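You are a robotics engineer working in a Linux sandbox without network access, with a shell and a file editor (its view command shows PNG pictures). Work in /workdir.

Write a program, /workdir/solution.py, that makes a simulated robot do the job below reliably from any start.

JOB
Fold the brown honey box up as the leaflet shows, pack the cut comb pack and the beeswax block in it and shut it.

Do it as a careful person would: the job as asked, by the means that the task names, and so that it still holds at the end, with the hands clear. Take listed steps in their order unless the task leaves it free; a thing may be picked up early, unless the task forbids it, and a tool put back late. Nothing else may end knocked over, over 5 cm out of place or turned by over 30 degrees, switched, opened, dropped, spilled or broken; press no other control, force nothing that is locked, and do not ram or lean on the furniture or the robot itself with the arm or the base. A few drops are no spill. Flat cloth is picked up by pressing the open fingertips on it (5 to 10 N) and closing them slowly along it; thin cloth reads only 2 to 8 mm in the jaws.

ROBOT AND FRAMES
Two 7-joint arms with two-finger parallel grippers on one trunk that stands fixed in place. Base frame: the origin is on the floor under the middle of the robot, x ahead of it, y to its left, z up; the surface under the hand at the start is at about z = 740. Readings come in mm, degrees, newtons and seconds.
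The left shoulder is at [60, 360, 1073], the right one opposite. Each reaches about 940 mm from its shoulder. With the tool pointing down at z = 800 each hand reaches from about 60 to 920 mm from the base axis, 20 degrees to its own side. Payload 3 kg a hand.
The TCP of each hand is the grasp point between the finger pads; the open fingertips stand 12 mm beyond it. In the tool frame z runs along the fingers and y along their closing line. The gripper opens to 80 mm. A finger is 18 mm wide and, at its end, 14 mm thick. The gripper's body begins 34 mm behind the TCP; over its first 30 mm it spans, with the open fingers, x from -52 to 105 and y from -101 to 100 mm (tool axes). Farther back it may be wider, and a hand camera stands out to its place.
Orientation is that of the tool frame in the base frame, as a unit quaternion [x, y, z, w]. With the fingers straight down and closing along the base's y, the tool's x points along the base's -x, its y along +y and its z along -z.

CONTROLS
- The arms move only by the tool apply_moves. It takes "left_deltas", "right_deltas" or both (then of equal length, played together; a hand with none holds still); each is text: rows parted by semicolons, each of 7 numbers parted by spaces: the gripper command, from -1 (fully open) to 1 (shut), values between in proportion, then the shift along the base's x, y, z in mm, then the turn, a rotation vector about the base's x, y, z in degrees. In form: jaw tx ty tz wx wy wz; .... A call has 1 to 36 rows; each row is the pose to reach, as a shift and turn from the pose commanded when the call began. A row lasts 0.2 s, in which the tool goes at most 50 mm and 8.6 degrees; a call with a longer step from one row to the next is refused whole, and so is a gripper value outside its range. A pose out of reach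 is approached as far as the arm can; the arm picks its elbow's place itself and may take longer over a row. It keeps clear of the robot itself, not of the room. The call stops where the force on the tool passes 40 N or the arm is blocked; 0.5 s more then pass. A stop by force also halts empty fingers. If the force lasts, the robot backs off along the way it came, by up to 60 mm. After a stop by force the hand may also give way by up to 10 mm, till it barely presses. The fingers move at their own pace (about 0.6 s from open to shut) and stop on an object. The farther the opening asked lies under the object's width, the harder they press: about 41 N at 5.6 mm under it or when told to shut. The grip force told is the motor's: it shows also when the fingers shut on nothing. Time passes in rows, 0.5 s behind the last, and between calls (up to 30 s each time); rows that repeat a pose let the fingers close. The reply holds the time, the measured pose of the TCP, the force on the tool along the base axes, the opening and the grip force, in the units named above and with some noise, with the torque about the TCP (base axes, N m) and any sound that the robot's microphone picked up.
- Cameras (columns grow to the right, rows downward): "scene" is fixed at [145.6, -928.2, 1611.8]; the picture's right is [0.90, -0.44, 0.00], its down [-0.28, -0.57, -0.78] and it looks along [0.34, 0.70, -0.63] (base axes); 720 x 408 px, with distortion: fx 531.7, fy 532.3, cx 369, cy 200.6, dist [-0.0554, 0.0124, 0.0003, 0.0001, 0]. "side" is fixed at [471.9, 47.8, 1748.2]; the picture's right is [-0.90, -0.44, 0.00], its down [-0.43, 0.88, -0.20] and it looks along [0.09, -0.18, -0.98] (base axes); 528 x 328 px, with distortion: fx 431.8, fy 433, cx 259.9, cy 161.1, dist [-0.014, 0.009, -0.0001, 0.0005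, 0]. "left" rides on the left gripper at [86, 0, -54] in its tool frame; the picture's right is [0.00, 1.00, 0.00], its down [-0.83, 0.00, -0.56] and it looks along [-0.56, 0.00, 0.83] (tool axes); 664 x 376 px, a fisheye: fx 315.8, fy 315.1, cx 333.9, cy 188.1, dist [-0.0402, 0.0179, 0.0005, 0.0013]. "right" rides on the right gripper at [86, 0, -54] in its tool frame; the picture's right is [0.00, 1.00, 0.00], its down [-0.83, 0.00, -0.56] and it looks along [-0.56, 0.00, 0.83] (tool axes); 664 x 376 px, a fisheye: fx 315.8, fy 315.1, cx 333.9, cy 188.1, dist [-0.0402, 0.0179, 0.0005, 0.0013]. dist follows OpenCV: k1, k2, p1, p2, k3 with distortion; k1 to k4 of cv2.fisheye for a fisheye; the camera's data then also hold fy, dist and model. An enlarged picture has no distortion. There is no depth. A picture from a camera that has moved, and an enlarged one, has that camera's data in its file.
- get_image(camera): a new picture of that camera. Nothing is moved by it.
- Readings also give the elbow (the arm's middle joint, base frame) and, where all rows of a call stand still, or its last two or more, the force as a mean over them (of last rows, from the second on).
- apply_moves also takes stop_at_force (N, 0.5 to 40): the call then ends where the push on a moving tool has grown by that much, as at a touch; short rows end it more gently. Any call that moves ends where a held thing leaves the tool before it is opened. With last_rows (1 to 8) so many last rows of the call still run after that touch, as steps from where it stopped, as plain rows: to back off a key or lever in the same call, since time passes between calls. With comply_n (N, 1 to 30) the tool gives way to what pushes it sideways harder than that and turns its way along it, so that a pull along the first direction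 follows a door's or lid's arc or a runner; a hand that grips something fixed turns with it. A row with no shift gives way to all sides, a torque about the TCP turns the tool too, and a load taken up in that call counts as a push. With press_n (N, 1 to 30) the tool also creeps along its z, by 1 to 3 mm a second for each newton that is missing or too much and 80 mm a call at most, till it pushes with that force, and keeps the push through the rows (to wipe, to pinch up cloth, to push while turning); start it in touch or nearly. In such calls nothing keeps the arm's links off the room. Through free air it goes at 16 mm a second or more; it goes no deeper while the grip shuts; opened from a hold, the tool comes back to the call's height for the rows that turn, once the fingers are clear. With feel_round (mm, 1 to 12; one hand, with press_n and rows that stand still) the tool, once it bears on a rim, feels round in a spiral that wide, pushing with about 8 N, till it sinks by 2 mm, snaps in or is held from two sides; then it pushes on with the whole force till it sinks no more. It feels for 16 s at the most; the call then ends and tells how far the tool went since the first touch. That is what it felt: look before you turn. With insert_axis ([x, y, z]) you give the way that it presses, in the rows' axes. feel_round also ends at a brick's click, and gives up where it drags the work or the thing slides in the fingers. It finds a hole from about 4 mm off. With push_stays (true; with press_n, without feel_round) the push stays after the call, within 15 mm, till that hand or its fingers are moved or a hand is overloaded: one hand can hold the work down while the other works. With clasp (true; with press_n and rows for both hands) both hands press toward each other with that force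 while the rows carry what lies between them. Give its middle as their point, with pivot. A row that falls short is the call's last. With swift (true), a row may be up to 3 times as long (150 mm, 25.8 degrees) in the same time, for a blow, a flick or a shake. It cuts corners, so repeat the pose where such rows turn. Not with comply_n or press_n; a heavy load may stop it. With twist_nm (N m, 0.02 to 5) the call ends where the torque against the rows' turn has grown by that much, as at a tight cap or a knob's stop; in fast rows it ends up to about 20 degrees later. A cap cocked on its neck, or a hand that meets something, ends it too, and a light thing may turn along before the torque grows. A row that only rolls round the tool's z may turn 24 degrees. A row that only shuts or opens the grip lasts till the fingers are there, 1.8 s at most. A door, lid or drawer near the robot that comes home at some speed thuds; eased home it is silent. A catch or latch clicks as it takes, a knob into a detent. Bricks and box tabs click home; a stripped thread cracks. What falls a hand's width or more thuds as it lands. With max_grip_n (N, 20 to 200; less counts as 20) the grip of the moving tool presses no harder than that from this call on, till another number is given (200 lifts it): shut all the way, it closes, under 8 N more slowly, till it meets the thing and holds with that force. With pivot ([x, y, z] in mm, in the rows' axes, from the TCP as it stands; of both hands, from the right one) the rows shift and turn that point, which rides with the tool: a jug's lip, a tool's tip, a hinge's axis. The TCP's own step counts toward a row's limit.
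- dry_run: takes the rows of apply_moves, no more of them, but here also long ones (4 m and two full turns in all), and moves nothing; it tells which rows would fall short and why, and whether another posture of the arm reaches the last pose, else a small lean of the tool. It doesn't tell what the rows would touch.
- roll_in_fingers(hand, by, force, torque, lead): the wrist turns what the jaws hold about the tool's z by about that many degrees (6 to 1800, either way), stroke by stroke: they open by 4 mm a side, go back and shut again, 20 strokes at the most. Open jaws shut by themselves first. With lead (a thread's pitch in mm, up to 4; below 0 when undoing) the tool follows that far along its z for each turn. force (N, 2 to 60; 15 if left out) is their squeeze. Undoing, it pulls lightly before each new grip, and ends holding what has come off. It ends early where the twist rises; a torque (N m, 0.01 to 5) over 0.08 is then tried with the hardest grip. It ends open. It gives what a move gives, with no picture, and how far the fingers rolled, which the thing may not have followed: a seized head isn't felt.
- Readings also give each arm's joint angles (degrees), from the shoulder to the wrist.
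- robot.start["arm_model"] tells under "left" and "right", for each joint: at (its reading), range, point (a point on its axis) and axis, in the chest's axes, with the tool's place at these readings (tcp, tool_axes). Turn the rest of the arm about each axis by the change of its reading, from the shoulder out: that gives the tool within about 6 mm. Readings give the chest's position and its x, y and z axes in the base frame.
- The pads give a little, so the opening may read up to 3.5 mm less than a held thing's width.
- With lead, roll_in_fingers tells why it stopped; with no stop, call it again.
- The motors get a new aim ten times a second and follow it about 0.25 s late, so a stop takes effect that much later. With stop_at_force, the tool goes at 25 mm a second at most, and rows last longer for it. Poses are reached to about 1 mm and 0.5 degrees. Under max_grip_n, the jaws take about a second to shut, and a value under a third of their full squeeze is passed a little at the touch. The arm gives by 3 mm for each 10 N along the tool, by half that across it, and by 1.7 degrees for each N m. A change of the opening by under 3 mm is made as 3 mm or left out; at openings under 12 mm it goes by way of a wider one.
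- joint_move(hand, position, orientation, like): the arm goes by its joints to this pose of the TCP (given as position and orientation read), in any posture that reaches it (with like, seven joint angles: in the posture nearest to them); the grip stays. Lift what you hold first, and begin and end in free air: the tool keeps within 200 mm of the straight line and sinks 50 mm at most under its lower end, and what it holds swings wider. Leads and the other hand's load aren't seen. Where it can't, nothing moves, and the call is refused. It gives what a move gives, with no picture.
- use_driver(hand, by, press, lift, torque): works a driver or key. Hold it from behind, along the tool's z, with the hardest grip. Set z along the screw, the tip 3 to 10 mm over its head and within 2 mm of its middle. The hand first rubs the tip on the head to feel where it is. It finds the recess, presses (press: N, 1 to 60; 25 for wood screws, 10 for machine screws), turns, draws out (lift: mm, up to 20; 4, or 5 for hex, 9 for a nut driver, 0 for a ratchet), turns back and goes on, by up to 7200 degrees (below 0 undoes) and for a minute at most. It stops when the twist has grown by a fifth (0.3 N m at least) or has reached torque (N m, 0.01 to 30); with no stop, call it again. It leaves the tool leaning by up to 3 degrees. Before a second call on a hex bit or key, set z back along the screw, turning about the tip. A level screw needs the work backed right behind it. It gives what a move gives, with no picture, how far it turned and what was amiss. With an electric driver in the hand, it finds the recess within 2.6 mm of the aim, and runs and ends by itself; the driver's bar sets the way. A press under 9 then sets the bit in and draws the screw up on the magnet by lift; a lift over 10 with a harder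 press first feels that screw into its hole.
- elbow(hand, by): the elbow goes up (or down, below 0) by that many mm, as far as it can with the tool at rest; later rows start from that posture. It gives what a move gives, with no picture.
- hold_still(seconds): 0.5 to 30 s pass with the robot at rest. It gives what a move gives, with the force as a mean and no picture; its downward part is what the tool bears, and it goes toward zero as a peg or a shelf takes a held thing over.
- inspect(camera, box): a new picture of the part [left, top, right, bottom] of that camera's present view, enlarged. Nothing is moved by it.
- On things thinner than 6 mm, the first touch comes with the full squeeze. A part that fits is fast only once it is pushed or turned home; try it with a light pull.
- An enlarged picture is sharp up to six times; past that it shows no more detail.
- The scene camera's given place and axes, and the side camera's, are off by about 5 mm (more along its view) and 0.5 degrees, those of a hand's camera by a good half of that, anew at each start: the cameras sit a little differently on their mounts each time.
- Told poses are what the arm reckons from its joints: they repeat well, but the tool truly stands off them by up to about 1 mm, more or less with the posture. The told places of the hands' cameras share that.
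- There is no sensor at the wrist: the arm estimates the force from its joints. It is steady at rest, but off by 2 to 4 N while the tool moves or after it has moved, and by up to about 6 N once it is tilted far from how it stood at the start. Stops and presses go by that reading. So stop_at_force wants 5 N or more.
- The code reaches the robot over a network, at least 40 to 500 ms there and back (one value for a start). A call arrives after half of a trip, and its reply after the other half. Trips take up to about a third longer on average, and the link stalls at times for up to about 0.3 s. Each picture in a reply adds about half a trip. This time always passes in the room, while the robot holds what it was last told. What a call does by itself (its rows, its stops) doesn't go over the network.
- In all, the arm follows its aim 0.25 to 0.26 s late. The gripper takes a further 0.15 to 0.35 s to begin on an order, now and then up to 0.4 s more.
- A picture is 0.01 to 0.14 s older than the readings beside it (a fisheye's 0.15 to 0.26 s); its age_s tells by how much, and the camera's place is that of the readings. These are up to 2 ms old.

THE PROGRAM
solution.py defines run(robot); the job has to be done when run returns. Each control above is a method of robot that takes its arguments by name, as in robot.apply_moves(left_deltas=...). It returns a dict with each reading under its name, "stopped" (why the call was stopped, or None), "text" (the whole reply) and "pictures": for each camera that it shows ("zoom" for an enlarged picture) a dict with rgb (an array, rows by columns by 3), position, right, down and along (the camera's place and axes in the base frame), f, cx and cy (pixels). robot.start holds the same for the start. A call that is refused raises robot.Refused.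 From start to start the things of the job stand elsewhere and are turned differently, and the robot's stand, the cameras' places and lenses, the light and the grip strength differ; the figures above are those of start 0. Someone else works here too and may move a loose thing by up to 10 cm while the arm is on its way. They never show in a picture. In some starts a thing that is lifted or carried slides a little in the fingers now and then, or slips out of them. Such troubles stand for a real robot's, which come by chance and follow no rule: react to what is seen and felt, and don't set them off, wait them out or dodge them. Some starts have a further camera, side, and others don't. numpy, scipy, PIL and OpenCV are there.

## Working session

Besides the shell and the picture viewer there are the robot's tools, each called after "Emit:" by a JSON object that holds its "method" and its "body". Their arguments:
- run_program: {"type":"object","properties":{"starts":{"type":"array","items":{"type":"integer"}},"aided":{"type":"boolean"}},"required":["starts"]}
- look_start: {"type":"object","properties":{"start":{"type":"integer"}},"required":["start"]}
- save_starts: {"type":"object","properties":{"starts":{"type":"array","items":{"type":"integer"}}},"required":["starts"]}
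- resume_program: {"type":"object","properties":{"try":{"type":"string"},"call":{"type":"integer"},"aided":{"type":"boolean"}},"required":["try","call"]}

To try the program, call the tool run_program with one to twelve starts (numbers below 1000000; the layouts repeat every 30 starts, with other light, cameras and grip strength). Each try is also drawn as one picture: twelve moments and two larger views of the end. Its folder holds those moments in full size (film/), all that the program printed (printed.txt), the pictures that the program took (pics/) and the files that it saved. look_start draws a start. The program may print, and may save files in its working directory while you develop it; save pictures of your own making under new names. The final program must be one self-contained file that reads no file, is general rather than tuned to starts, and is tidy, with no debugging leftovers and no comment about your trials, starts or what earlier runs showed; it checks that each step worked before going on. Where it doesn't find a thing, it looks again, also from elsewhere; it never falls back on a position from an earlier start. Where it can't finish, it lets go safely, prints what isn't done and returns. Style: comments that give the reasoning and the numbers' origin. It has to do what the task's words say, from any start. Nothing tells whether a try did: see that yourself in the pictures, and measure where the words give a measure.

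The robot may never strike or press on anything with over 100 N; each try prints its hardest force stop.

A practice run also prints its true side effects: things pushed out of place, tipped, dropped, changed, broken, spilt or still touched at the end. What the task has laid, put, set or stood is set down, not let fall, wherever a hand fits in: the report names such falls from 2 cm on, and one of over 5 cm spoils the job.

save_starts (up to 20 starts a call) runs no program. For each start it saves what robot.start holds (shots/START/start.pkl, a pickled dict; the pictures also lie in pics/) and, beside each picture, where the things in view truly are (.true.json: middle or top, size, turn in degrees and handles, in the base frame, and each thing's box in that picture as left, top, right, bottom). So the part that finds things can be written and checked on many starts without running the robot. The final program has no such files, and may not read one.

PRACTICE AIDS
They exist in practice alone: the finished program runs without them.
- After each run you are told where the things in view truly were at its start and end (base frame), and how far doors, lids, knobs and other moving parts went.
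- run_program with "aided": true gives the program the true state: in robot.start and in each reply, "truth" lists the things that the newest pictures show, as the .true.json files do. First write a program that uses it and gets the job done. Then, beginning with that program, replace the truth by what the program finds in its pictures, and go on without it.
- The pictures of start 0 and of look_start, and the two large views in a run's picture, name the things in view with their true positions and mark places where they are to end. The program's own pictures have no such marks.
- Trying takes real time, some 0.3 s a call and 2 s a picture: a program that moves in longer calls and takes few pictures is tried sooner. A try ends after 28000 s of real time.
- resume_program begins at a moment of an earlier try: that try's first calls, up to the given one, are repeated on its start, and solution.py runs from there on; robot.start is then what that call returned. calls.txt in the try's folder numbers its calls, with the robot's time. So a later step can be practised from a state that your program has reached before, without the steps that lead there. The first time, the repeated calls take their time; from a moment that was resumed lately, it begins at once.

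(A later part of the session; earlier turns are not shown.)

```bash
cd /workdir && cat mk.sh && cat lib.py
```

```text
resume 028_start5 call 162 = tray locked
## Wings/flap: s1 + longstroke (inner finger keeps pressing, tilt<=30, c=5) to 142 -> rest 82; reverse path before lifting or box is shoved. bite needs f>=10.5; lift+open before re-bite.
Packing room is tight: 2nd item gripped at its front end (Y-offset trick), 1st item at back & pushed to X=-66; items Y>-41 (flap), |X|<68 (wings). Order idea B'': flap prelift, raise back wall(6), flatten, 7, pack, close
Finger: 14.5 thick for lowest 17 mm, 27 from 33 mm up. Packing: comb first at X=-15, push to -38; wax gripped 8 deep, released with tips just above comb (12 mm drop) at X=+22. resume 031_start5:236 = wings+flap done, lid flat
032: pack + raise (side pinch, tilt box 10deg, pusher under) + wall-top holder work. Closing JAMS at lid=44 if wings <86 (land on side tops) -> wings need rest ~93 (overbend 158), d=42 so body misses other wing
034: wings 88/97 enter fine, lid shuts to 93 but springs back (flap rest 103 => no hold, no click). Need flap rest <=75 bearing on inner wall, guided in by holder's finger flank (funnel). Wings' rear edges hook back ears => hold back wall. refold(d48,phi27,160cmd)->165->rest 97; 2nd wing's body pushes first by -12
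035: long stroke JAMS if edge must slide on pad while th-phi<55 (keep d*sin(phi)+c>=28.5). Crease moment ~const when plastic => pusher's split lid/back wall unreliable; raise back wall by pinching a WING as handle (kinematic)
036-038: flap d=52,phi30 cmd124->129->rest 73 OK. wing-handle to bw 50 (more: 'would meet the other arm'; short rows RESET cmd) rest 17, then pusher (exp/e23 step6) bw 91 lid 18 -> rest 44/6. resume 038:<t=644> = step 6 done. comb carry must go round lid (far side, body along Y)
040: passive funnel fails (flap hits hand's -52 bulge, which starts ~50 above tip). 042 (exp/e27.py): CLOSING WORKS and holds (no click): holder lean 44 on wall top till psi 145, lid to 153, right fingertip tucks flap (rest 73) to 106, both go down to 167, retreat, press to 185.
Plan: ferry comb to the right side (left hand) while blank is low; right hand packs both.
#!/bin/bash
cat lib.py "$@" > solution.py
import numpy as np, cv2, pickle
from scipy.spatial.transform import Rotation as Rot, Slerp
np.set_printoptions(precision=1, suppress=True, linewidth=160)
HANDS=('left','right')
def unit(v):
    v=np.asarray(v,float); return v/np.linalg.norm(v)
def rot(axis,deg): return Rot.from_rotvec(unit(axis)*np.radians(deg)).as_matrix()
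def frame(z,x):
    z=unit(z); x=np.asarray(x,float); x=unit(x-z*(x@z)); return np.column_stack([x,np.cross(z,x),z])
DOWN=frame([0,0,-1],[-1,0,0])
class Bot:
    def __init__(s,robot):
        s.r=robot; s.last=robot.start; s.cmd={}; s.jaw={}; s.truth={}; s.n=0
        for h in HANDS:
            s.cmd[h]=s.pose(h); g=s.last[h+'_finger_gap']; s.jaw[h]=1.0 if g<1 or s.last[h+'_finger_force']>15 else 1-g/40
        s.note(robot.start)
    def note(s,r):
        if 'left_position' in r or 'right_position' in r: s.last={**s.last,**r}
        t=r.get('truth')
        if t:
            t=t['things'] if isinstance(t,dict) else t
            s.fresh=set()
            for x in t:
                k=x['name'].replace('brown honey box ','') if x['name']!='lid' else 'jar lid'; s.truth[k]=x; s.fresh.add(k)
        return r
    def pose(s,h): return np.array(s.last[h+'_position'],float),Rot.from_quat(s.last[h+'_orientation']).as_matrix()
    def force(s,h): return np.array(s.last[h+'_force'],float)
    def gap(s,h): return s.last[h+'_finger_gap']
    def text(s,h,rows):
        p0,R0=s.cmd[h]
        return '; '.join('%.3f '%j+' '.join('%.2f'%v for v in np.r_[p-p0,np.degrees(Rot.from_matrix(R@R0.T).as_rotvec())]) for p,R,j in rows)
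    def play(s,rows,**kw):
        n=len(next(iter(rows.values())))
        for i in range(0,n,36):
            part={h:rows[h][i:i+36] for h in rows}
            r=s.note(s.r.apply_moves(**{h+'_deltas':s.text(h,part[h]) for h in part},**kw)); s.n+=1
            for h in part:
                s.cmd[h]=part[h][-1][:2]; s.jaw[h]=part[h][-1][2]
                if 'press_n' in kw or 'comply_n' in kw: s.cmd[h]=s.pose(h)
            if r['stopped']:
                for h in HANDS: s.cmd[h]=s.pose(h)
            for l in r['text'].split('\n'):
                if 'out of reach' in l: print('  SHORT',l[:10],l[58:160]); h=l.split()[0]; s.cmd[h]=s.pose(h)
            s.log(part,r)
            if r['stopped']:
                'asked' in r['stopped'] or print('  STOP',r['stopped'][11:30]); break
        return r
    def log(s,part,r):
        import traceback
        st=[f for f in traceback.extract_stack() if f.filename.endswith('solution.py') and f.name not in('log','play','go','go2','<lambda>')][-1]
        t=s.truth.get('brown honey box'); out='%6.1f %s:%d '%(r['time_s'],st.name,st.lineno)
        if t:
            B=truebox(s); out+='box %.0f %.0f %.0f y%.1f t%.0f '%(*t['centre'],B.yaw,t['tilt'])
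            for h in part:
                p,R=s.pose(h); g=s.gap(h); a=B.loc(p+R@[0,-g/2,12.3]); c=B.loc(p+R@[0,g/2,12.3]); F=B.R.T@s.force(h)
                out+='%s(%.1f %.1f %.1f)(%.1f %.1f %.1f) g%.1f f%.1f F(%.0f %.0f %.0f) e%.0f '%(h[0].upper(),*a,*c,g,s.last[h+'_finger_force'],*F,np.linalg.norm(p-part[h][-1][0]))
            ch={k:round(v['now']) for k,v in s.truth.items() if 'now' in v}; old=getattr(s,'old',{}); s.old=ch
            out+=' '.join('%s=%d'%(''.join(w[0] for w in k.split()),v) for k,v in ch.items() if old.get(k,0)!=v)
        if r['stopped']: out+=' STOP '+r['stopped'][:80]
        for l in r['text'].split('\n'):
            if 'sound' in l or 'click' in l: out+=' '+l[:80]
        open('log.txt','a').write(out+'\n')
    def rows(s,paths,mm=40,deg=8):
        # paths: hand -> list of (p,R[,jaw]); all lists equally long
        cur={h:(*s.cmd[h],s.jaw[h]) for h in paths}; out={h:[] for h in paths}
        for k in range(len(next(iter(paths.values())))):
            nx={}
            for h in paths:
                w=paths[h][k]; 
                if w is None: w=cur[h]
                nx[h]=(np.asarray(w[0],float),w[1],w[2] if len(w)>2 else cur[h][2])
            n=max(1,*[int(np.ceil(max(np.linalg.norm(nx[h][0]-cur[h][0])/mm,np.degrees(Rot.from_matrix(nx[h][1]@cur[h][1].T).magnitude())/deg)-1e-6)) for h in paths])
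            for h in paths:
                w=Rot.from_matrix(nx[h][1]@cur[h][1].T).as_rotvec()
                for i in range(1,n+1):
                    t=i/n; out[h].append((cur[h][0]*(1-t)+nx[h][0]*t,Rot.from_rotvec(w*t).as_matrix()@cur[h][1],nx[h][2]))
            cur=nx
        return out
    def go(s,h,*path,mm=40,deg=8,**kw): return s.play(s.rows({h:list(path)},mm,deg),**kw)
    def go2(s,L,R,mm=40,deg=8,**kw): return s.play(s.rows({'left':L,'right':R},mm,deg),**kw)
    def pic(s,c): return s.note(s.r.get_image(camera=c))['pictures'][c]
    def zoom(s,c,box): return s.note(s.r.inspect(camera=c,box=[int(v) for v in box]))['pictures']['zoom']
    def angles(s): return {k:round(v['now'],1) for k,v in s.truth.items() if 'now' in v and k in s.fresh}
def project(pic,P):
    P=np.asarray(P,float); d=P-pic['position']
    x,y,z=d@np.array(pic['right']),d@np.array(pic['down']),d@np.array(pic['along'])
    k=pic.get('dist'); 
    if pic.get('model')=='fisheye':
        r=np.hypot(x,y)+1e-9; t=np.arctan2(r,z); td=t*(1+k[0]*t**2+k[1]*t**4+k[2]*t**6+k[3]*t**8); a,b=x/r*td,y/r*td
    else:
        a,b=x/z,y/z
        if k is not None:
            r2=a*a+b*b; g=1+k[0]*r2+k[1]*r2**2+k[4]*r2**3
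            a,b=a*g+2*k[2]*a*b+k[3]*(r2+2*a*a),b*g+k[2]*(r2+2*b*b)+2*k[3]*a*b
    return np.stack([pic['cx']+pic['f']*a,pic['cy']+pic.get('fy',pic['f'])*b],-1)
def zoom_at(b,cam,P,half):
    pic=b.r.start['pictures'][cam] if cam in('scene','side') and cam in b.r.start['pictures'] else b.pic(cam)
    u,v=project(pic,P); H,W=pic['rgb'].shape[:2]
    w=half*pic['f']/np.linalg.norm(np.asarray(P)-pic['position']); h=w*H/W
    return b.zoom(cam,[max(0,u-w),max(0,v-h),min(W,u+w),min(H,v+h)])
class Box:
    def __init__(s,c,yaw):
        s.c=np.array([c[0],c[1],740.0]); s.yaw=yaw; s.R=rot([0,0,1],yaw)
    def p(s,*q): return s.c+s.R@np.array(q if len(q)==3 else q[0],float)
    def d(s,*q): return s.R@np.array(q if len(q)==3 else q[0],float)
    def loc(s,P): return s.R.T@(np.asarray(P,float)-s.c)
    def hand(s,az,lean=0,roll=0):
        # camera towards azimuth az (box frame); lean>0 tips the wrist towards the camera's side
        x=np.array([np.cos(np.radians(az)),np.sin(np.radians(az)),0]); R=frame([0,0,-1],x)
        return s.R@R@rot([0,1,0],-lean)@rot([1,0,0],roll)
def truebox(b):
    t=b.truth['brown honey box']; c=np.array(t['centre'],float); yaw=t['yaw']
    l=b.truth.get('lid'); w=b.truth.get('back wall')
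    if l and w and 'lid' in b.fresh and abs(l['now'])<3 and abs(w['now'])<3:
        d=np.array(l['centre'])-c; y2=np.degrees(np.arctan2(-d[0],d[1])); yaw+=np.clip((y2-yaw+180)%360-180,-.5,.5)
    return Box(c,yaw)
def at(P,R,q): return np.asarray(P,float)-R@np.asarray(q,float)
def rep(b,tag,B=None):
    t=b.truth['brown honey box']
    print(tag,'t',b.last['time_s'],'FL',b.force('left'),'FR',b.force('right'),'box',t['centre'],t['yaw'],t['tilt'],{k:v for k,v in b.angles().items() if abs(v)>0.25})
def J(g): return float(np.clip(1-g/40,-1,1))
UP=np.array([0,0,1.0]); TIP=12.3
def cs(a): return np.cos(np.radians(a)),np.sin(np.radians(a))
class Curl:
    """H: hinge point on the table, u: outward, cam: camera direction (along the hinge)"""
    def __init__(s,H,u,cam,L): s.H,s.u,s.L=H,u,L; s.R0=frame(-UP,cam); s.ax=np.cross(u,UP)
    def pose(s,phi,g,d,z,gc=None):
        Q=rot(s.ax,phi); P=s.H-d*s.u+z*UP
        return P+Q@((14+g/2)*s.u+TIP*UP),Q@s.R0,J(g if gc is None else gc)
    def solve(s,th,c,d,phimax=90):
        from scipy.optimize import brentq
        phi=min(phimax,brentq(lambda f:s.L*cs(th-f)[1]-d*cs(f)[1]-c,-20,60))
        g=s.L*cs(th-phi)[0]+d*cs(phi)[0]-14+1.5*cs(th-phi)[1]
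        return phi,g
```

```bash
cd /workdir && cat st1.py && cat st2.py && cat st3.py
```

```text
HOME={'left':([430,330,980],frame(-UP,[0,1,0])),'right':([430,-330,980],frame(-UP,[0,-1,0]))}
SG={'left':1,'right':-1}
def yawed(az): c,s_=cs(az); return frame(-UP,[c,s_,0])
def wrap(a,m=360): return (a+m/2)%m-m/2
def tb(b):
    t=b.truth['brown honey box']; return t
def carry(b,h,name,to):
    for k in range(3):
        t=b.truth[name]; c=np.array(t['centre'],float); out=90*SG[h]
        az=out+wrap(t['yaw']-out+SG[h]*-30,180)+SG[h]*30; R=yawed(az); z=740+t['size'][2]-11+TIP
        p=np.r_[c[:2],z]; b.go(h,(np.r_[c[:2],900],R,-1),(p+50*UP,R)); b.pic('side')
        if np.linalg.norm(b.truth[name]['centre']-c)>3: print('moved'); continue
        b.go(h,(p,R),mm=10); b.go(h,(p,R,1),max_grip_n=20); print(name,'gap',b.gap(h))
        if b.gap(h)>30: break
        b.go(h,(p+100*UP,R,-1))
    R2=yawed(out); q=np.r_[to,z]
    b.go(h,(p+90*UP,R),(q+90*UP,R2),(q+6*UP,R2)); b.go(h,(q,R2),mm=1.5); b.go(h,(q,R2,-1),max_grip_n=200); b.go(h,(q+150*UP,R2),HOME[h])
def hover(b,h,B,X,Y,z=12,g=80):
    return (B.p(X,Y,z+TIP),B.hand(90*SG[h]),J(g))
def press(b,h,B,X,Y,n=22,g=80):
    b.go(h,hover(b,h,B,X,Y,6,g)); b.go(h,hover(b,h,B,X,Y,2.5-n/3.3,g),mm=1.3)
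def ang(b,*names): return ' '.join('%s %.0f'%(k,b.truth[k]['now']) for k in names if k in b.truth)
def boxat(b,B): t=tb(b); return '[box %s yaw %.0f tilt %.0f]'%(B.loc(t['centre']),t['yaw'],t['tilt'])
def roll_of(b,h,C): return np.degrees(np.arcsin(abs((b.pose(h)[1][:,1])@C.u)*0+(b.pose(h)[1][:,1]@UP)*np.sign(b.pose(h)[1][:,1]@C.u)))
def bite(b,h,C,d,th0,Z=-8):
    """returns jaw ask, true d and roll"""
    g=C.L*cs(th0)[0]+1.5*cs(th0)[1]+d-14; G0=min(80,g+8); D=d+(G0-g)/2
    f0=-np.degrees(1.45/G0) if th0<1 else -0.5
    z=max(22,b.cmd[h][0][2]-740-TIP); b.go(h,(np.r_[b.cmd[h][0][:2],740+TIP+z],b.cmd[h][1]),C.pose(f0,G0,D,z)); b.go(h,C.pose(f0,G0,D,7)); b.go(h,C.pose(f0,G0,D,0.3),mm=1.2)
    for k in range(3):
        ask=g-6-4*k; b.go(h,C.pose(f0,G0,D,0.3,ask))
        if b.last[h+'_finger_force']>2.5: break
    b.go(h,C.pose(f0,G0,D,Z,ask),mm=2); ask=min(ask-3.1,b.gap(h)-5.5); b.go(h,C.pose(f0,G0,D,Z,ask)); f1=b.last[h+'_finger_force']
    g1=b.gap(h); d1=d+g1-g; mid=C.H+(G0/2+14-D)*C.u; C.H=mid-(g1/2+14-d1)*C.u
    print('bite f %.0f dg %.1f k%d'%(f1,g1-g,k),end=' ')
    return ask,d1,f0,g1
def sink(f,Z=-8): return Z-1.5*min(1,max(f,0)/6)
def stroke1(b,h,C,d,name,top=17):
    ask,d1,f0,g1=bite(b,h,C,d,0)
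    b.go(h,*[C.pose(f,g1,d1,sink(f),ask) for f in np.linspace(f0,top,13)[1:]])
    f2=b.last[h+'_finger_force']; a=ang(b,name)
    b.go(h,*[C.pose(f,g1,d1,sink(f),ask) for f in np.linspace(top,5,5)[1:]],C.pose(5,g1,d1,-2,ask),C.pose(5,g1,d1,7,ask))
    print('s1 f %.0f'%f2,a,'->',ang(b,name),'Herr %.1f'%((b.truth[name]['pivot']-C.H)@C.u))
    return f2>1.5
def stroke2(b,h,C,d,th0,th1,name,phi=31):
    ask,d1,f0,g1=bite(b,h,C,d,th0)
    c=C.L*cs(th0)[1]-1; ths=np.linspace(th0,th1,int((th1-th0)/3)+2); S=[C.solve(th,c,d1,phi) for th in ths]
    b.go(h,*[C.pose(f,g,d1,sink(f)+np.interp(t,[30,60],[0,2.5]),min(ask,g-5.5)) for (f,g),t in zip(S,ths)])
    f2=b.last[h+'_finger_force']; a=ang(b,name); g2=b.gap(h); e='%.1f'%((b.truth[name]['pivot']-C.H)@C.u)
    b.note(b.r.hold_still(seconds=3))
    p,R=b.cmd[h]; b.go(h,(p+10*UP,R),(p+20*UP,R),mm=3)
    print('s2 f %.1f g %.1f'%(f2,g2-S[-1][1]),a,'->',ang(b,name), 'Herr',e,'%.1f'%((b.truth[name]['pivot']-C.H)@C.u))
    return f2
def clamp(b,h,C,name):
    P=lambda z,j=-1:(C.H+2*C.u+(z+TIP)*UP,C.R0,j)
    b.go(h,(b.cmd[h][0]+5*UP+10*C.u,b.cmd[h][1],-1),P(30),P(9),deg=6); b.go(h,P(3.8),mm=1.5)
    b.go(h,P(3.8,1),P(3.8,1),max_grip_n=20); print('clamp %.1f'%b.gap(h),ang(b,name),b.force(h))
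    assert b.gap(h)<6
def curl_up(b,h,C,d,name,d0=28):
    b.go(h,C.pose(0,70,d0,60))
    for k in range(3):
        if stroke1(b,h,C,d0,name): break
    stroke2(b,h,C,d,8,68,name); clamp(b,h,C,name)
def overbend(b,h,C,name,B,over=142,wait=5,r=35,g=80):
    def P(th,dz=0):
        c_,s_=cs(th); tip=C.H+(r*c_+1.5*s_)*C.u+(1.5+r*s_-1.5*c_+dz)*UP
        return (tip-g/2*C.u+TIP*UP,C.R0,J(g))
    Q=lambda x,z:(C.H+(x-g/2)*C.u+(z+TIP)*UP,C.R0,J(g))
    p,R=b.cmd[h]; b.go(h,(p,R,-1),max_grip_n=200); b.go(h,Q(40,12),Q(28,20),Q(15,29),Q(2,r),mm=5)
    b.go(h,*[P(th) for th in np.linspace(92,over,16)],deg=4); a=ang(b,name); F=b.force(h); b.note(b.r.hold_still(seconds=wait))
    b.go(h,*[P(th) for th in np.linspace(over,92,6)],Q(20,r),Q(20,70),mm=8); print('over',a,F,'->',ang(b,name),boxat(b,B))
def sideC(B,sx,cam=-1,Y=0): return Curl(B.p(sx*76.5,Y,0),B.d(sx,0,0),B.d(0,cam,0),43)
def sname(sx): return ('right' if sx>0 else 'left')+' side'
def shift(b,B,G,sx,cam=-1,Y=0):
    h='right'; turn=wrap(G.yaw-B.yaw); p=b.cmd[h][0]; B=Box(p-B.d(sx*76.5,Y,0),B.yaw)
    path=[]
    for t in np.linspace(0,1,int(abs(turn)/5+np.linalg.norm(G.c-B.c)/25)+2)[1:]:
        M=Box(B.c*(1-t)+G.c*t,B.yaw+t*turn); path.append((M.p(sx*76.5,Y,4.5+TIP),M.hand(90*cam)))
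    b.go(h,*path); print('moved',b.force(h),boxat(b,G))
def ear(b,h,B,sx,sy,over=145,wait=4,fine=False):
    name=('right' if sx>0 else 'left')+(' back ear' if sy>0 else ' front ear')
    R=B.hand(90*SG[h]); z=16; L=56 if sy<0 else 49
    def P(x,y,zz=z): return (B.p(sx*x,sy*y,zz+TIP),R,1)
    def A(th):
        c,s_=cs(th); hx=np.interp(th,[0,90,150],[82,80,83]); r=np.interp(th,[0,60,90,90.1,120],[L-14,L-12,L-12,L-28,L-16])
        return P(hx-r*s_+1.5*c+(20 if th<=90 else -20),58.3+r*c+1.5*s_+9.5)
    y0=58.3+L-14+9.5
    b.go(h,P(116,y0,62),P(116,y0),mm=25)
    path=[A(t) for t in (0,15,30,45,60,75,90,90.1,105,120,(120+over)/2,over)]
    if fine:
        for w in path: b.go(h,w,mm=5)
    else: b.go(h,*path,mm=5)
    a=ang(b,name,name.split()[0]+' side')
    b.note(b.r.hold_still(seconds=wait))
    p=b.cmd[h][0]; q=p+B.d(-sx*22,sy*6,0)
    b.go(h,(q,R),(q+46*UP,R),mm=10); print('ear',a,'->',ang(b,name,name.split()[0]+' side'),boxat(b,B))
G=Box([460,-45],0)
def setup(b):
    b.go2([(*HOME['left'],-1)],[(*HOME['right'],-1)]); b.pic('side')
    carry(b,'left','cut comb pack',[420,450]); carry(b,'right','beeswax block',[420,-450])
    b.pic('side'); B=truebox(b); C=sideC(B,1); curl_up(b,'right',C,44,'right side'); b.go('right',(b.cmd['right'][0]+60*UP,C.R0,-1))
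    shift(b,truebox(b),G,1)
def stroke(b,h,C,d,th1,names,phi=31,hold=3):
    b.go(h,C.pose(0,70,d,70))
    ask,d1,f0,g1=bite(b,h,C,d,0); k=g1-ask
    ths=np.linspace(0,th1,int(th1/2.5)+2)[1:]; S=[C.solve(th,0,d1,phi) for th in ths]
    b.go(h,*[C.pose(f+f0*max(0,1-f/5),g,d1,sink(f)+np.interp(t,[30,60],[0,2.5]),ask if g-5.5>ask-2 and t<25 else min(ask,g-5.5)) for (f,g),t in zip(S,ths)])
    f2=b.last[h+'_finger_force']; a=ang(b,*names); g2=b.gap(h)
    b.note(b.r.hold_still(seconds=hold))
    p,R=b.cmd[h]; b.go(h,(p+10*UP,R),(p+20*UP,R),mm=3); b.go(h,(p+30*UP+12*C.u,R,-1),(p+70*UP+15*C.u,C.R0))
    print('st f %.1f g %.1f'%(f2,g2-S[-1][1]),a,'->',ang(b,*names))
    return f2>1.5
FW=('front wall','wall top','inner wall')
def prelift(b):
    B=truebox(b); C=Curl(B.p(0,-108,0),B.d(0,-1,0),B.d(-1,0,0),45)
    stroke(b,'right',C,38,58,FW); print(boxat(b,B))
def ears(b):
    B=truebox(b)
    press(b,'left',B,0,130,28)
    for sx in (1,-1): ear(b,'right',B,sx,-1)
    b.go('left',hover(b,'left',B,0,130,20),hover(b,'left',B,0,222,20)); press(b,'left',B,0,222,28)
    for sx in (1,-1): ear(b,'right',B,sx,1)
    b.go('left',hover(b,'left',B,0,222,70))
def pass1(b,fine=True):
    B=truebox(b)
    def P(y,z,lean,X=0):
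        R=B.hand(-90,lean); return (at(B.p(X,y,z),R,[-9,0,TIP]),R,1)
    b.go('right',P(-60,90,0),P(-170,70,10),P(-170,12,14),mm=25)
    R=B.hand(90,12); H=lambda z:(at(B.p(0,42,z),R,[0,0,TIP]),R,J(50))
    b.go('left',H(80),H(12),mm=25); b.go('left',H(-4),mm=1.3)
    path=[P(-155,10,14),P(-143,16,14),P(-130,30,16),P(-112,48,20),P(-90,58,22),P(-62,63,22),P(-42,62,22),P(-28,55,20),P(-20,46,18)]
    if fine:
        for w in path: b.go('right',w,mm=5)
    else: b.go('right',*path,mm=5)
    b.note(b.r.hold_still(seconds=6)); print('p1',ang(b,*FW))
    b.go('right',P(-35,70,20),P(-80,90,20),P(-120,100,10),mm=8); print('->',ang(b,*FW),boxat(b,B))
    b.go('left',H(80))
def pinch_pose(B,by,bz,tau,g,X=0,ask=None,az=180,lean=0):
    # b = lower edge of the inner finger's pad
    R=rot(B.d(1,0,0),tau)@B.hand(az,lean); c,s_=cs(tau)
    mid=B.p(X,by-g/2*c,bz-g/2*s_)
    return (at(mid,R,[0,0,TIP]),R,J(g if ask is None else ask))
def pass2(b,fine=True):
    B=truebox(b); P=lambda *a,**k:pinch_pose(B,*a,**k)
    b.go2([hover(b,'left',B,0,160,60)],[P(-110,130,0,40)]); press(b,'left',B,0,160,28)
    b.go('right',P(-105,66,30,40))
    path=[P(-70,68,30,40),P(-50,68,30,40),P(-35,66,30,40),P(-27,61,28,40),P(-24,51,22,40),P(-24,42,17,40),P(-25,33,13,40),P(-30,25,8,34),P(-36,19,5,28),P(-45,14,2,19),P(-52,12,0,12)]
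    for w in path: b.go('right',w,mm=4)
    b.go('right',P(-53,12,0,10,ask=0),max_grip_n=30); print('pinch',b.gap('right'),ang(b,*FW))
    b.go('right',P(-43,12,0,30),max_grip_n=200); print('->',b.angles())
    b.go('right',P(-43,90,0,30)); b.go('left',hover(b,'left',B,0,160,60))
def curlpath(C,d1,g1,ask,f0,th0,th1,phi,c0):
    W=[]
    for t in np.linspace(th0,th1,int((th1-th0)/3)+2)[1:]:
        f,g=C.solve(t,c0,d1,phi) if t<100 else (phi,C.L*cs(t-phi)[0]+d1*cs(phi)[0]-14+1.5*cs(t-phi)[1])
        k=np.interp(t,[40,90],[5.5,1.5]); f=max(f,f0)
        W.append(C.pose(f+f0*max(0,1-f/5)*(th0<1),g,d1,sink(f)+np.interp(t,[30,60],[0,2.5]),ask if g-k>ask-2 and t<25 else min(ask,g-k)))
    return W,f,g
def tippose(C,t,r,f,g):
    c,s_=cs(t); Q=rot(C.ax,f); T=C.H+(r*c+1.5*s_)*C.u+(1.5+r*s_-1.5*c)*UP
    return T+Q@(-g/2*C.u+TIP*UP),Q@C.R0,J(g)
def strokeA(b,h,C,d,th1,name):
    ask,d1,f0,g1=bite(b,h,C,d,0)
    W,f,g=curlpath(C,d1,g1,ask,f0,0,th1,30,0); b.go(h,*W); f2=b.last[h+'_finger_force']; a=ang(b,name)
    b.go(h,*[C.pose(x,g1,d1,-5,g1) for x in np.linspace(f,10,5)[1:]]); b.go(h,C.pose(10,g1,d1,8,g1),mm=3)
    print('sA f %.0f'%f2,a,'->',ang(b,name)); return f2>1
def longstroke(b,h,C,d,th0,th1,name,phi=29,hold=4,fine=False):
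    ask,d1,f0,g1=bite(b,h,C,d,th0)
    W,f,g=curlpath(C,d1,g1,ask,f0,th0,122,phi,C.L*cs(th0)[1]-1); r0=d1*cs(phi)[1]+1.5
    late=[tippose(C,t,np.interp(t,[122,150],[r0,26]),np.interp(t,[122,140,175],[phi,14,4]),g-1.5) for t in np.linspace(122,th1,int((th1-122)/3)+2)[1:]]
    W+=late
    if fine:
        for i in range(0,len(W),9): b.go(h,*W[i:i+9])
    else: b.go(h,*W)
    a=ang(b,name); b.note(b.r.hold_still(seconds=hold))
    b.go(h,*[tippose(C,t,26,6,g-1.5) for t in np.linspace(th1,80,12)[1:]]); p,R=b.cmd[h]; b.go(h,(p+30*UP,R),(p+70*UP,C.R0,-1),mm=10)
    print('ls',a,'->',ang(b,name))
def wingC(B,sx): return Curl(B.p(sx*72,172,0),B.d(sx,0,0),B.d(0,1,0),35)
def flapC(B): return Curl(B.p(0,217.5,0),B.d(0,1,0),B.d(-1,0,0),34)
def wname(sx): return ('right' if sx>0 else 'left')+' lid wing'
def fold(b,mk,name,th1,hold):
    b.go('left',mk(truebox(b)).pose(0,70,34,70))
    for k in range(3):
        if strokeA(b,'left',mk(truebox(b)),34,42,name): break
    longstroke(b,'left',mk(truebox(b)),42,b.truth[name]['now'],th1,name,hold=hold)
def pack(b,h,name,B,X,depth,zt):
    t=b.truth[name]; c=np.array(t['centre'],float); out=90*SG[h]
    az=out+wrap(t['yaw']-out,180); R=yawed(az); z=740+t['size'][2]-depth+TIP; w=t['size'][1]
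    p=np.r_[c[:2],z]; b.go(h,(p+60*UP,R,-1)); b.go(h,(p,R),mm=10); b.go(h,(p,R,1),max_grip_n=20); g=b.gap(h)
    R2=B.hand(out); q=B.p(X,4,zt+TIP)
    b.go(h,(p+62*UP,R),(np.r_[q[:2],z+62],R2),mm=25); b.go(h,(q+5*UP,R2),mm=6); b.go(h,(q,R2),mm=1.5); b.go(h,(q,R2,J(g+4)),max_grip_n=200); b.go(h,(q+45*UP,R2),mm=6)
    print(name,g,B.loc(b.truth[name]['centre']),b.truth[name]['yaw']-B.yaw,boxat(b,B))
def packall(b):
    B=truebox(b); pack(b,'left','cut comb pack',B,-15,10,13)
    P=lambda X,z:(B.p(X,4,z+TIP),B.hand(90),1)
    b.go('left',P(35,60),P(35,60),P(35,60)); b.go('left',P(35,12),mm=8); b.go('left',P(4,12),mm=3); b.go('left',P(12,14),P(12,100),mm=15)
    b.go('left',HOME['left']); b.pic('side'); print(B.loc(b.truth['cut comb pack']['centre']),b.truth['cut comb pack']['yaw']-B.yaw,boxat(b,B))
    pack(b,'right','beeswax block',B,21,8,24); b.go('right',(B.p(-76,-28,130),B.hand(-90,20),J(30)))
def sidepose(B,z=22,tilt=0):
    R=B.hand(-90,20); Q=rot(B.d(1,0,0),tilt); o=B.p(0,-63,0)
    return o+Q@(at(B.p(-76.5,-28,z),R,[0,0,TIP])-o),Q@R
def pusher(B,y,z,lean,X=0):
    R=B.hand(90,lean); return (at(B.p(X,y,z),R,[-9,0,TIP]),R,1)
def lidpath(B,psi,s=93,lean=25,L=113):
    bw=np.interp(psi,[0,20,40,60,90,120,150],[0,11,22,33,57,82,90]); c,s_=cs(psi)
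    H=np.array([61.5+43.1*cs(bw)[0],1.5+43.1*cs(bw)[1]]); n=np.array([s_,-c])
    if psi<90-lean: T=H+L*np.array([c,s_])+1.5*n-18*np.array(cs(90-lean))
    else: T=H+s*np.array([c,s_])+1.5*n
    return pusher(B,*T,lean)
def raise1(b):
    B=truebox(b); p,R=sidepose(B)
    b.go2([(*pusher(B,260,90,15)[:2],1)],[(p-50*R[:,2],R,J(30))]); b.go('right',(p,R),mm=8); b.go('right',(p,R,1))
    b.go('right',sidepose(B,22,10),mm=2,deg=1.5)
    b.go('left',pusher(B,240,16,22),pusher(B,208,18,24),mm=10)
    b.go2([lidpath(B,20)],[sidepose(B,19)],mm=2,deg=1.5)
    for psi in (30,40,50,60): b.go('left',lidpath(B,psi),mm=5)
    b.note(b.r.hold_still(seconds=3))
    b.go('left',*[lidpath(B,psi) for psi in (50,40,30,22)],mm=8); print(ang(b,'back wall','lid','lid flap'))
    b.go('right',(*sidepose(B),J(30))); b.go('right',(p-60*R[:,2],R),mm=10)
def topholder(B,z,lean=25):
    R=B.hand(-90,lean); return (at(B.p(0,-63,z),R,[0,0,TIP]),R,J(70))
def close(b):
    B=truebox(b)
    b.go('right',topholder(B,80),topholder(B,50)); b.go('right',topholder(B,40),mm=1.3)
    for psi in (40,60,75,90,105,120,135): b.go('left',lidpath(B,psi,np.interp(psi,[65,110],[93,70])),mm=6)
    b.go('right',topholder(B,60),(topholder(B,120)[0]+B.d(0,-80,0),topholder(B,0)[1]),mm=10)
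    for psi in (145,155,160,165,170,175,180,183): b.go('left',lidpath(B,psi,70,np.interp(psi,[145,175],[25,10])),mm=3)
    b.note(b.r.hold_still(seconds=5)); p,R=b.cmd['left']; b.go('left',(p+10*UP,R),mm=2); b.go('left',(p+60*UP,R),mm=5); b.note(b.r.hold_still(seconds=5)); print(b.angles())

def backwall(b):
    B=truebox(b); p,R=sidepose(B)
    b.go2([(*pusher(B,290,90,15)[:2],1)],[(p-50*R[:,2],R,J(30))]); b.go('right',(p,R),mm=8); b.go('right',(p,R,1))
    b.go('right',sidepose(B,22,10),mm=2,deg=1.5)
    b.go('left',pusher(B,275,18,22),pusher(B,240,20,24),mm=10)
    b.go2([lidpath(B,20,L=147)],[sidepose(B,20)],mm=2,deg=1.5)
    b.go('left',*[lidpath(B,psi,L=147) for psi in (30,40,50,60)],mm=6)
    for w in (pusher(B,130,112,35),pusher(B,100,85,40),pusher(B,78,62,42),pusher(B,63,54,42)): b.go('left',w,mm=5)
    b.note(b.r.hold_still(seconds=2)); print('up',ang(b,'back wall','lid','lid flap'))
    b.go('left',pusher(B,100,70,42),pusher(B,180,130,30),pusher(B,200,200,10),mm=15); print('rest',ang(b,'back wall','lid','lid flap'))
    def Q(psi,s=128):
        bw=psi*0.8; c,s_=cs(psi); T=np.array([61.5+43.1*cs(bw)[0],1.5+43.1*cs(bw)[1]])+s*np.array([c,s_])+1.5*np.array([-s_,c])
        R=B.hand(90); return (at(B.p(0,*T),R,[9,0,TIP]),R,1)
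    b.go('left',pusher(B,70,215,0),Q(85))
    for psi in (70,55,40,25,12,2): b.go('left',Q(psi),mm=8)
    b.go('left',hover(b,'left',B,0,190,50,0),hover(b,'left',B,0,150,80,0),mm=8); print('flat',ang(b,'back wall','lid','lid flap'))
```

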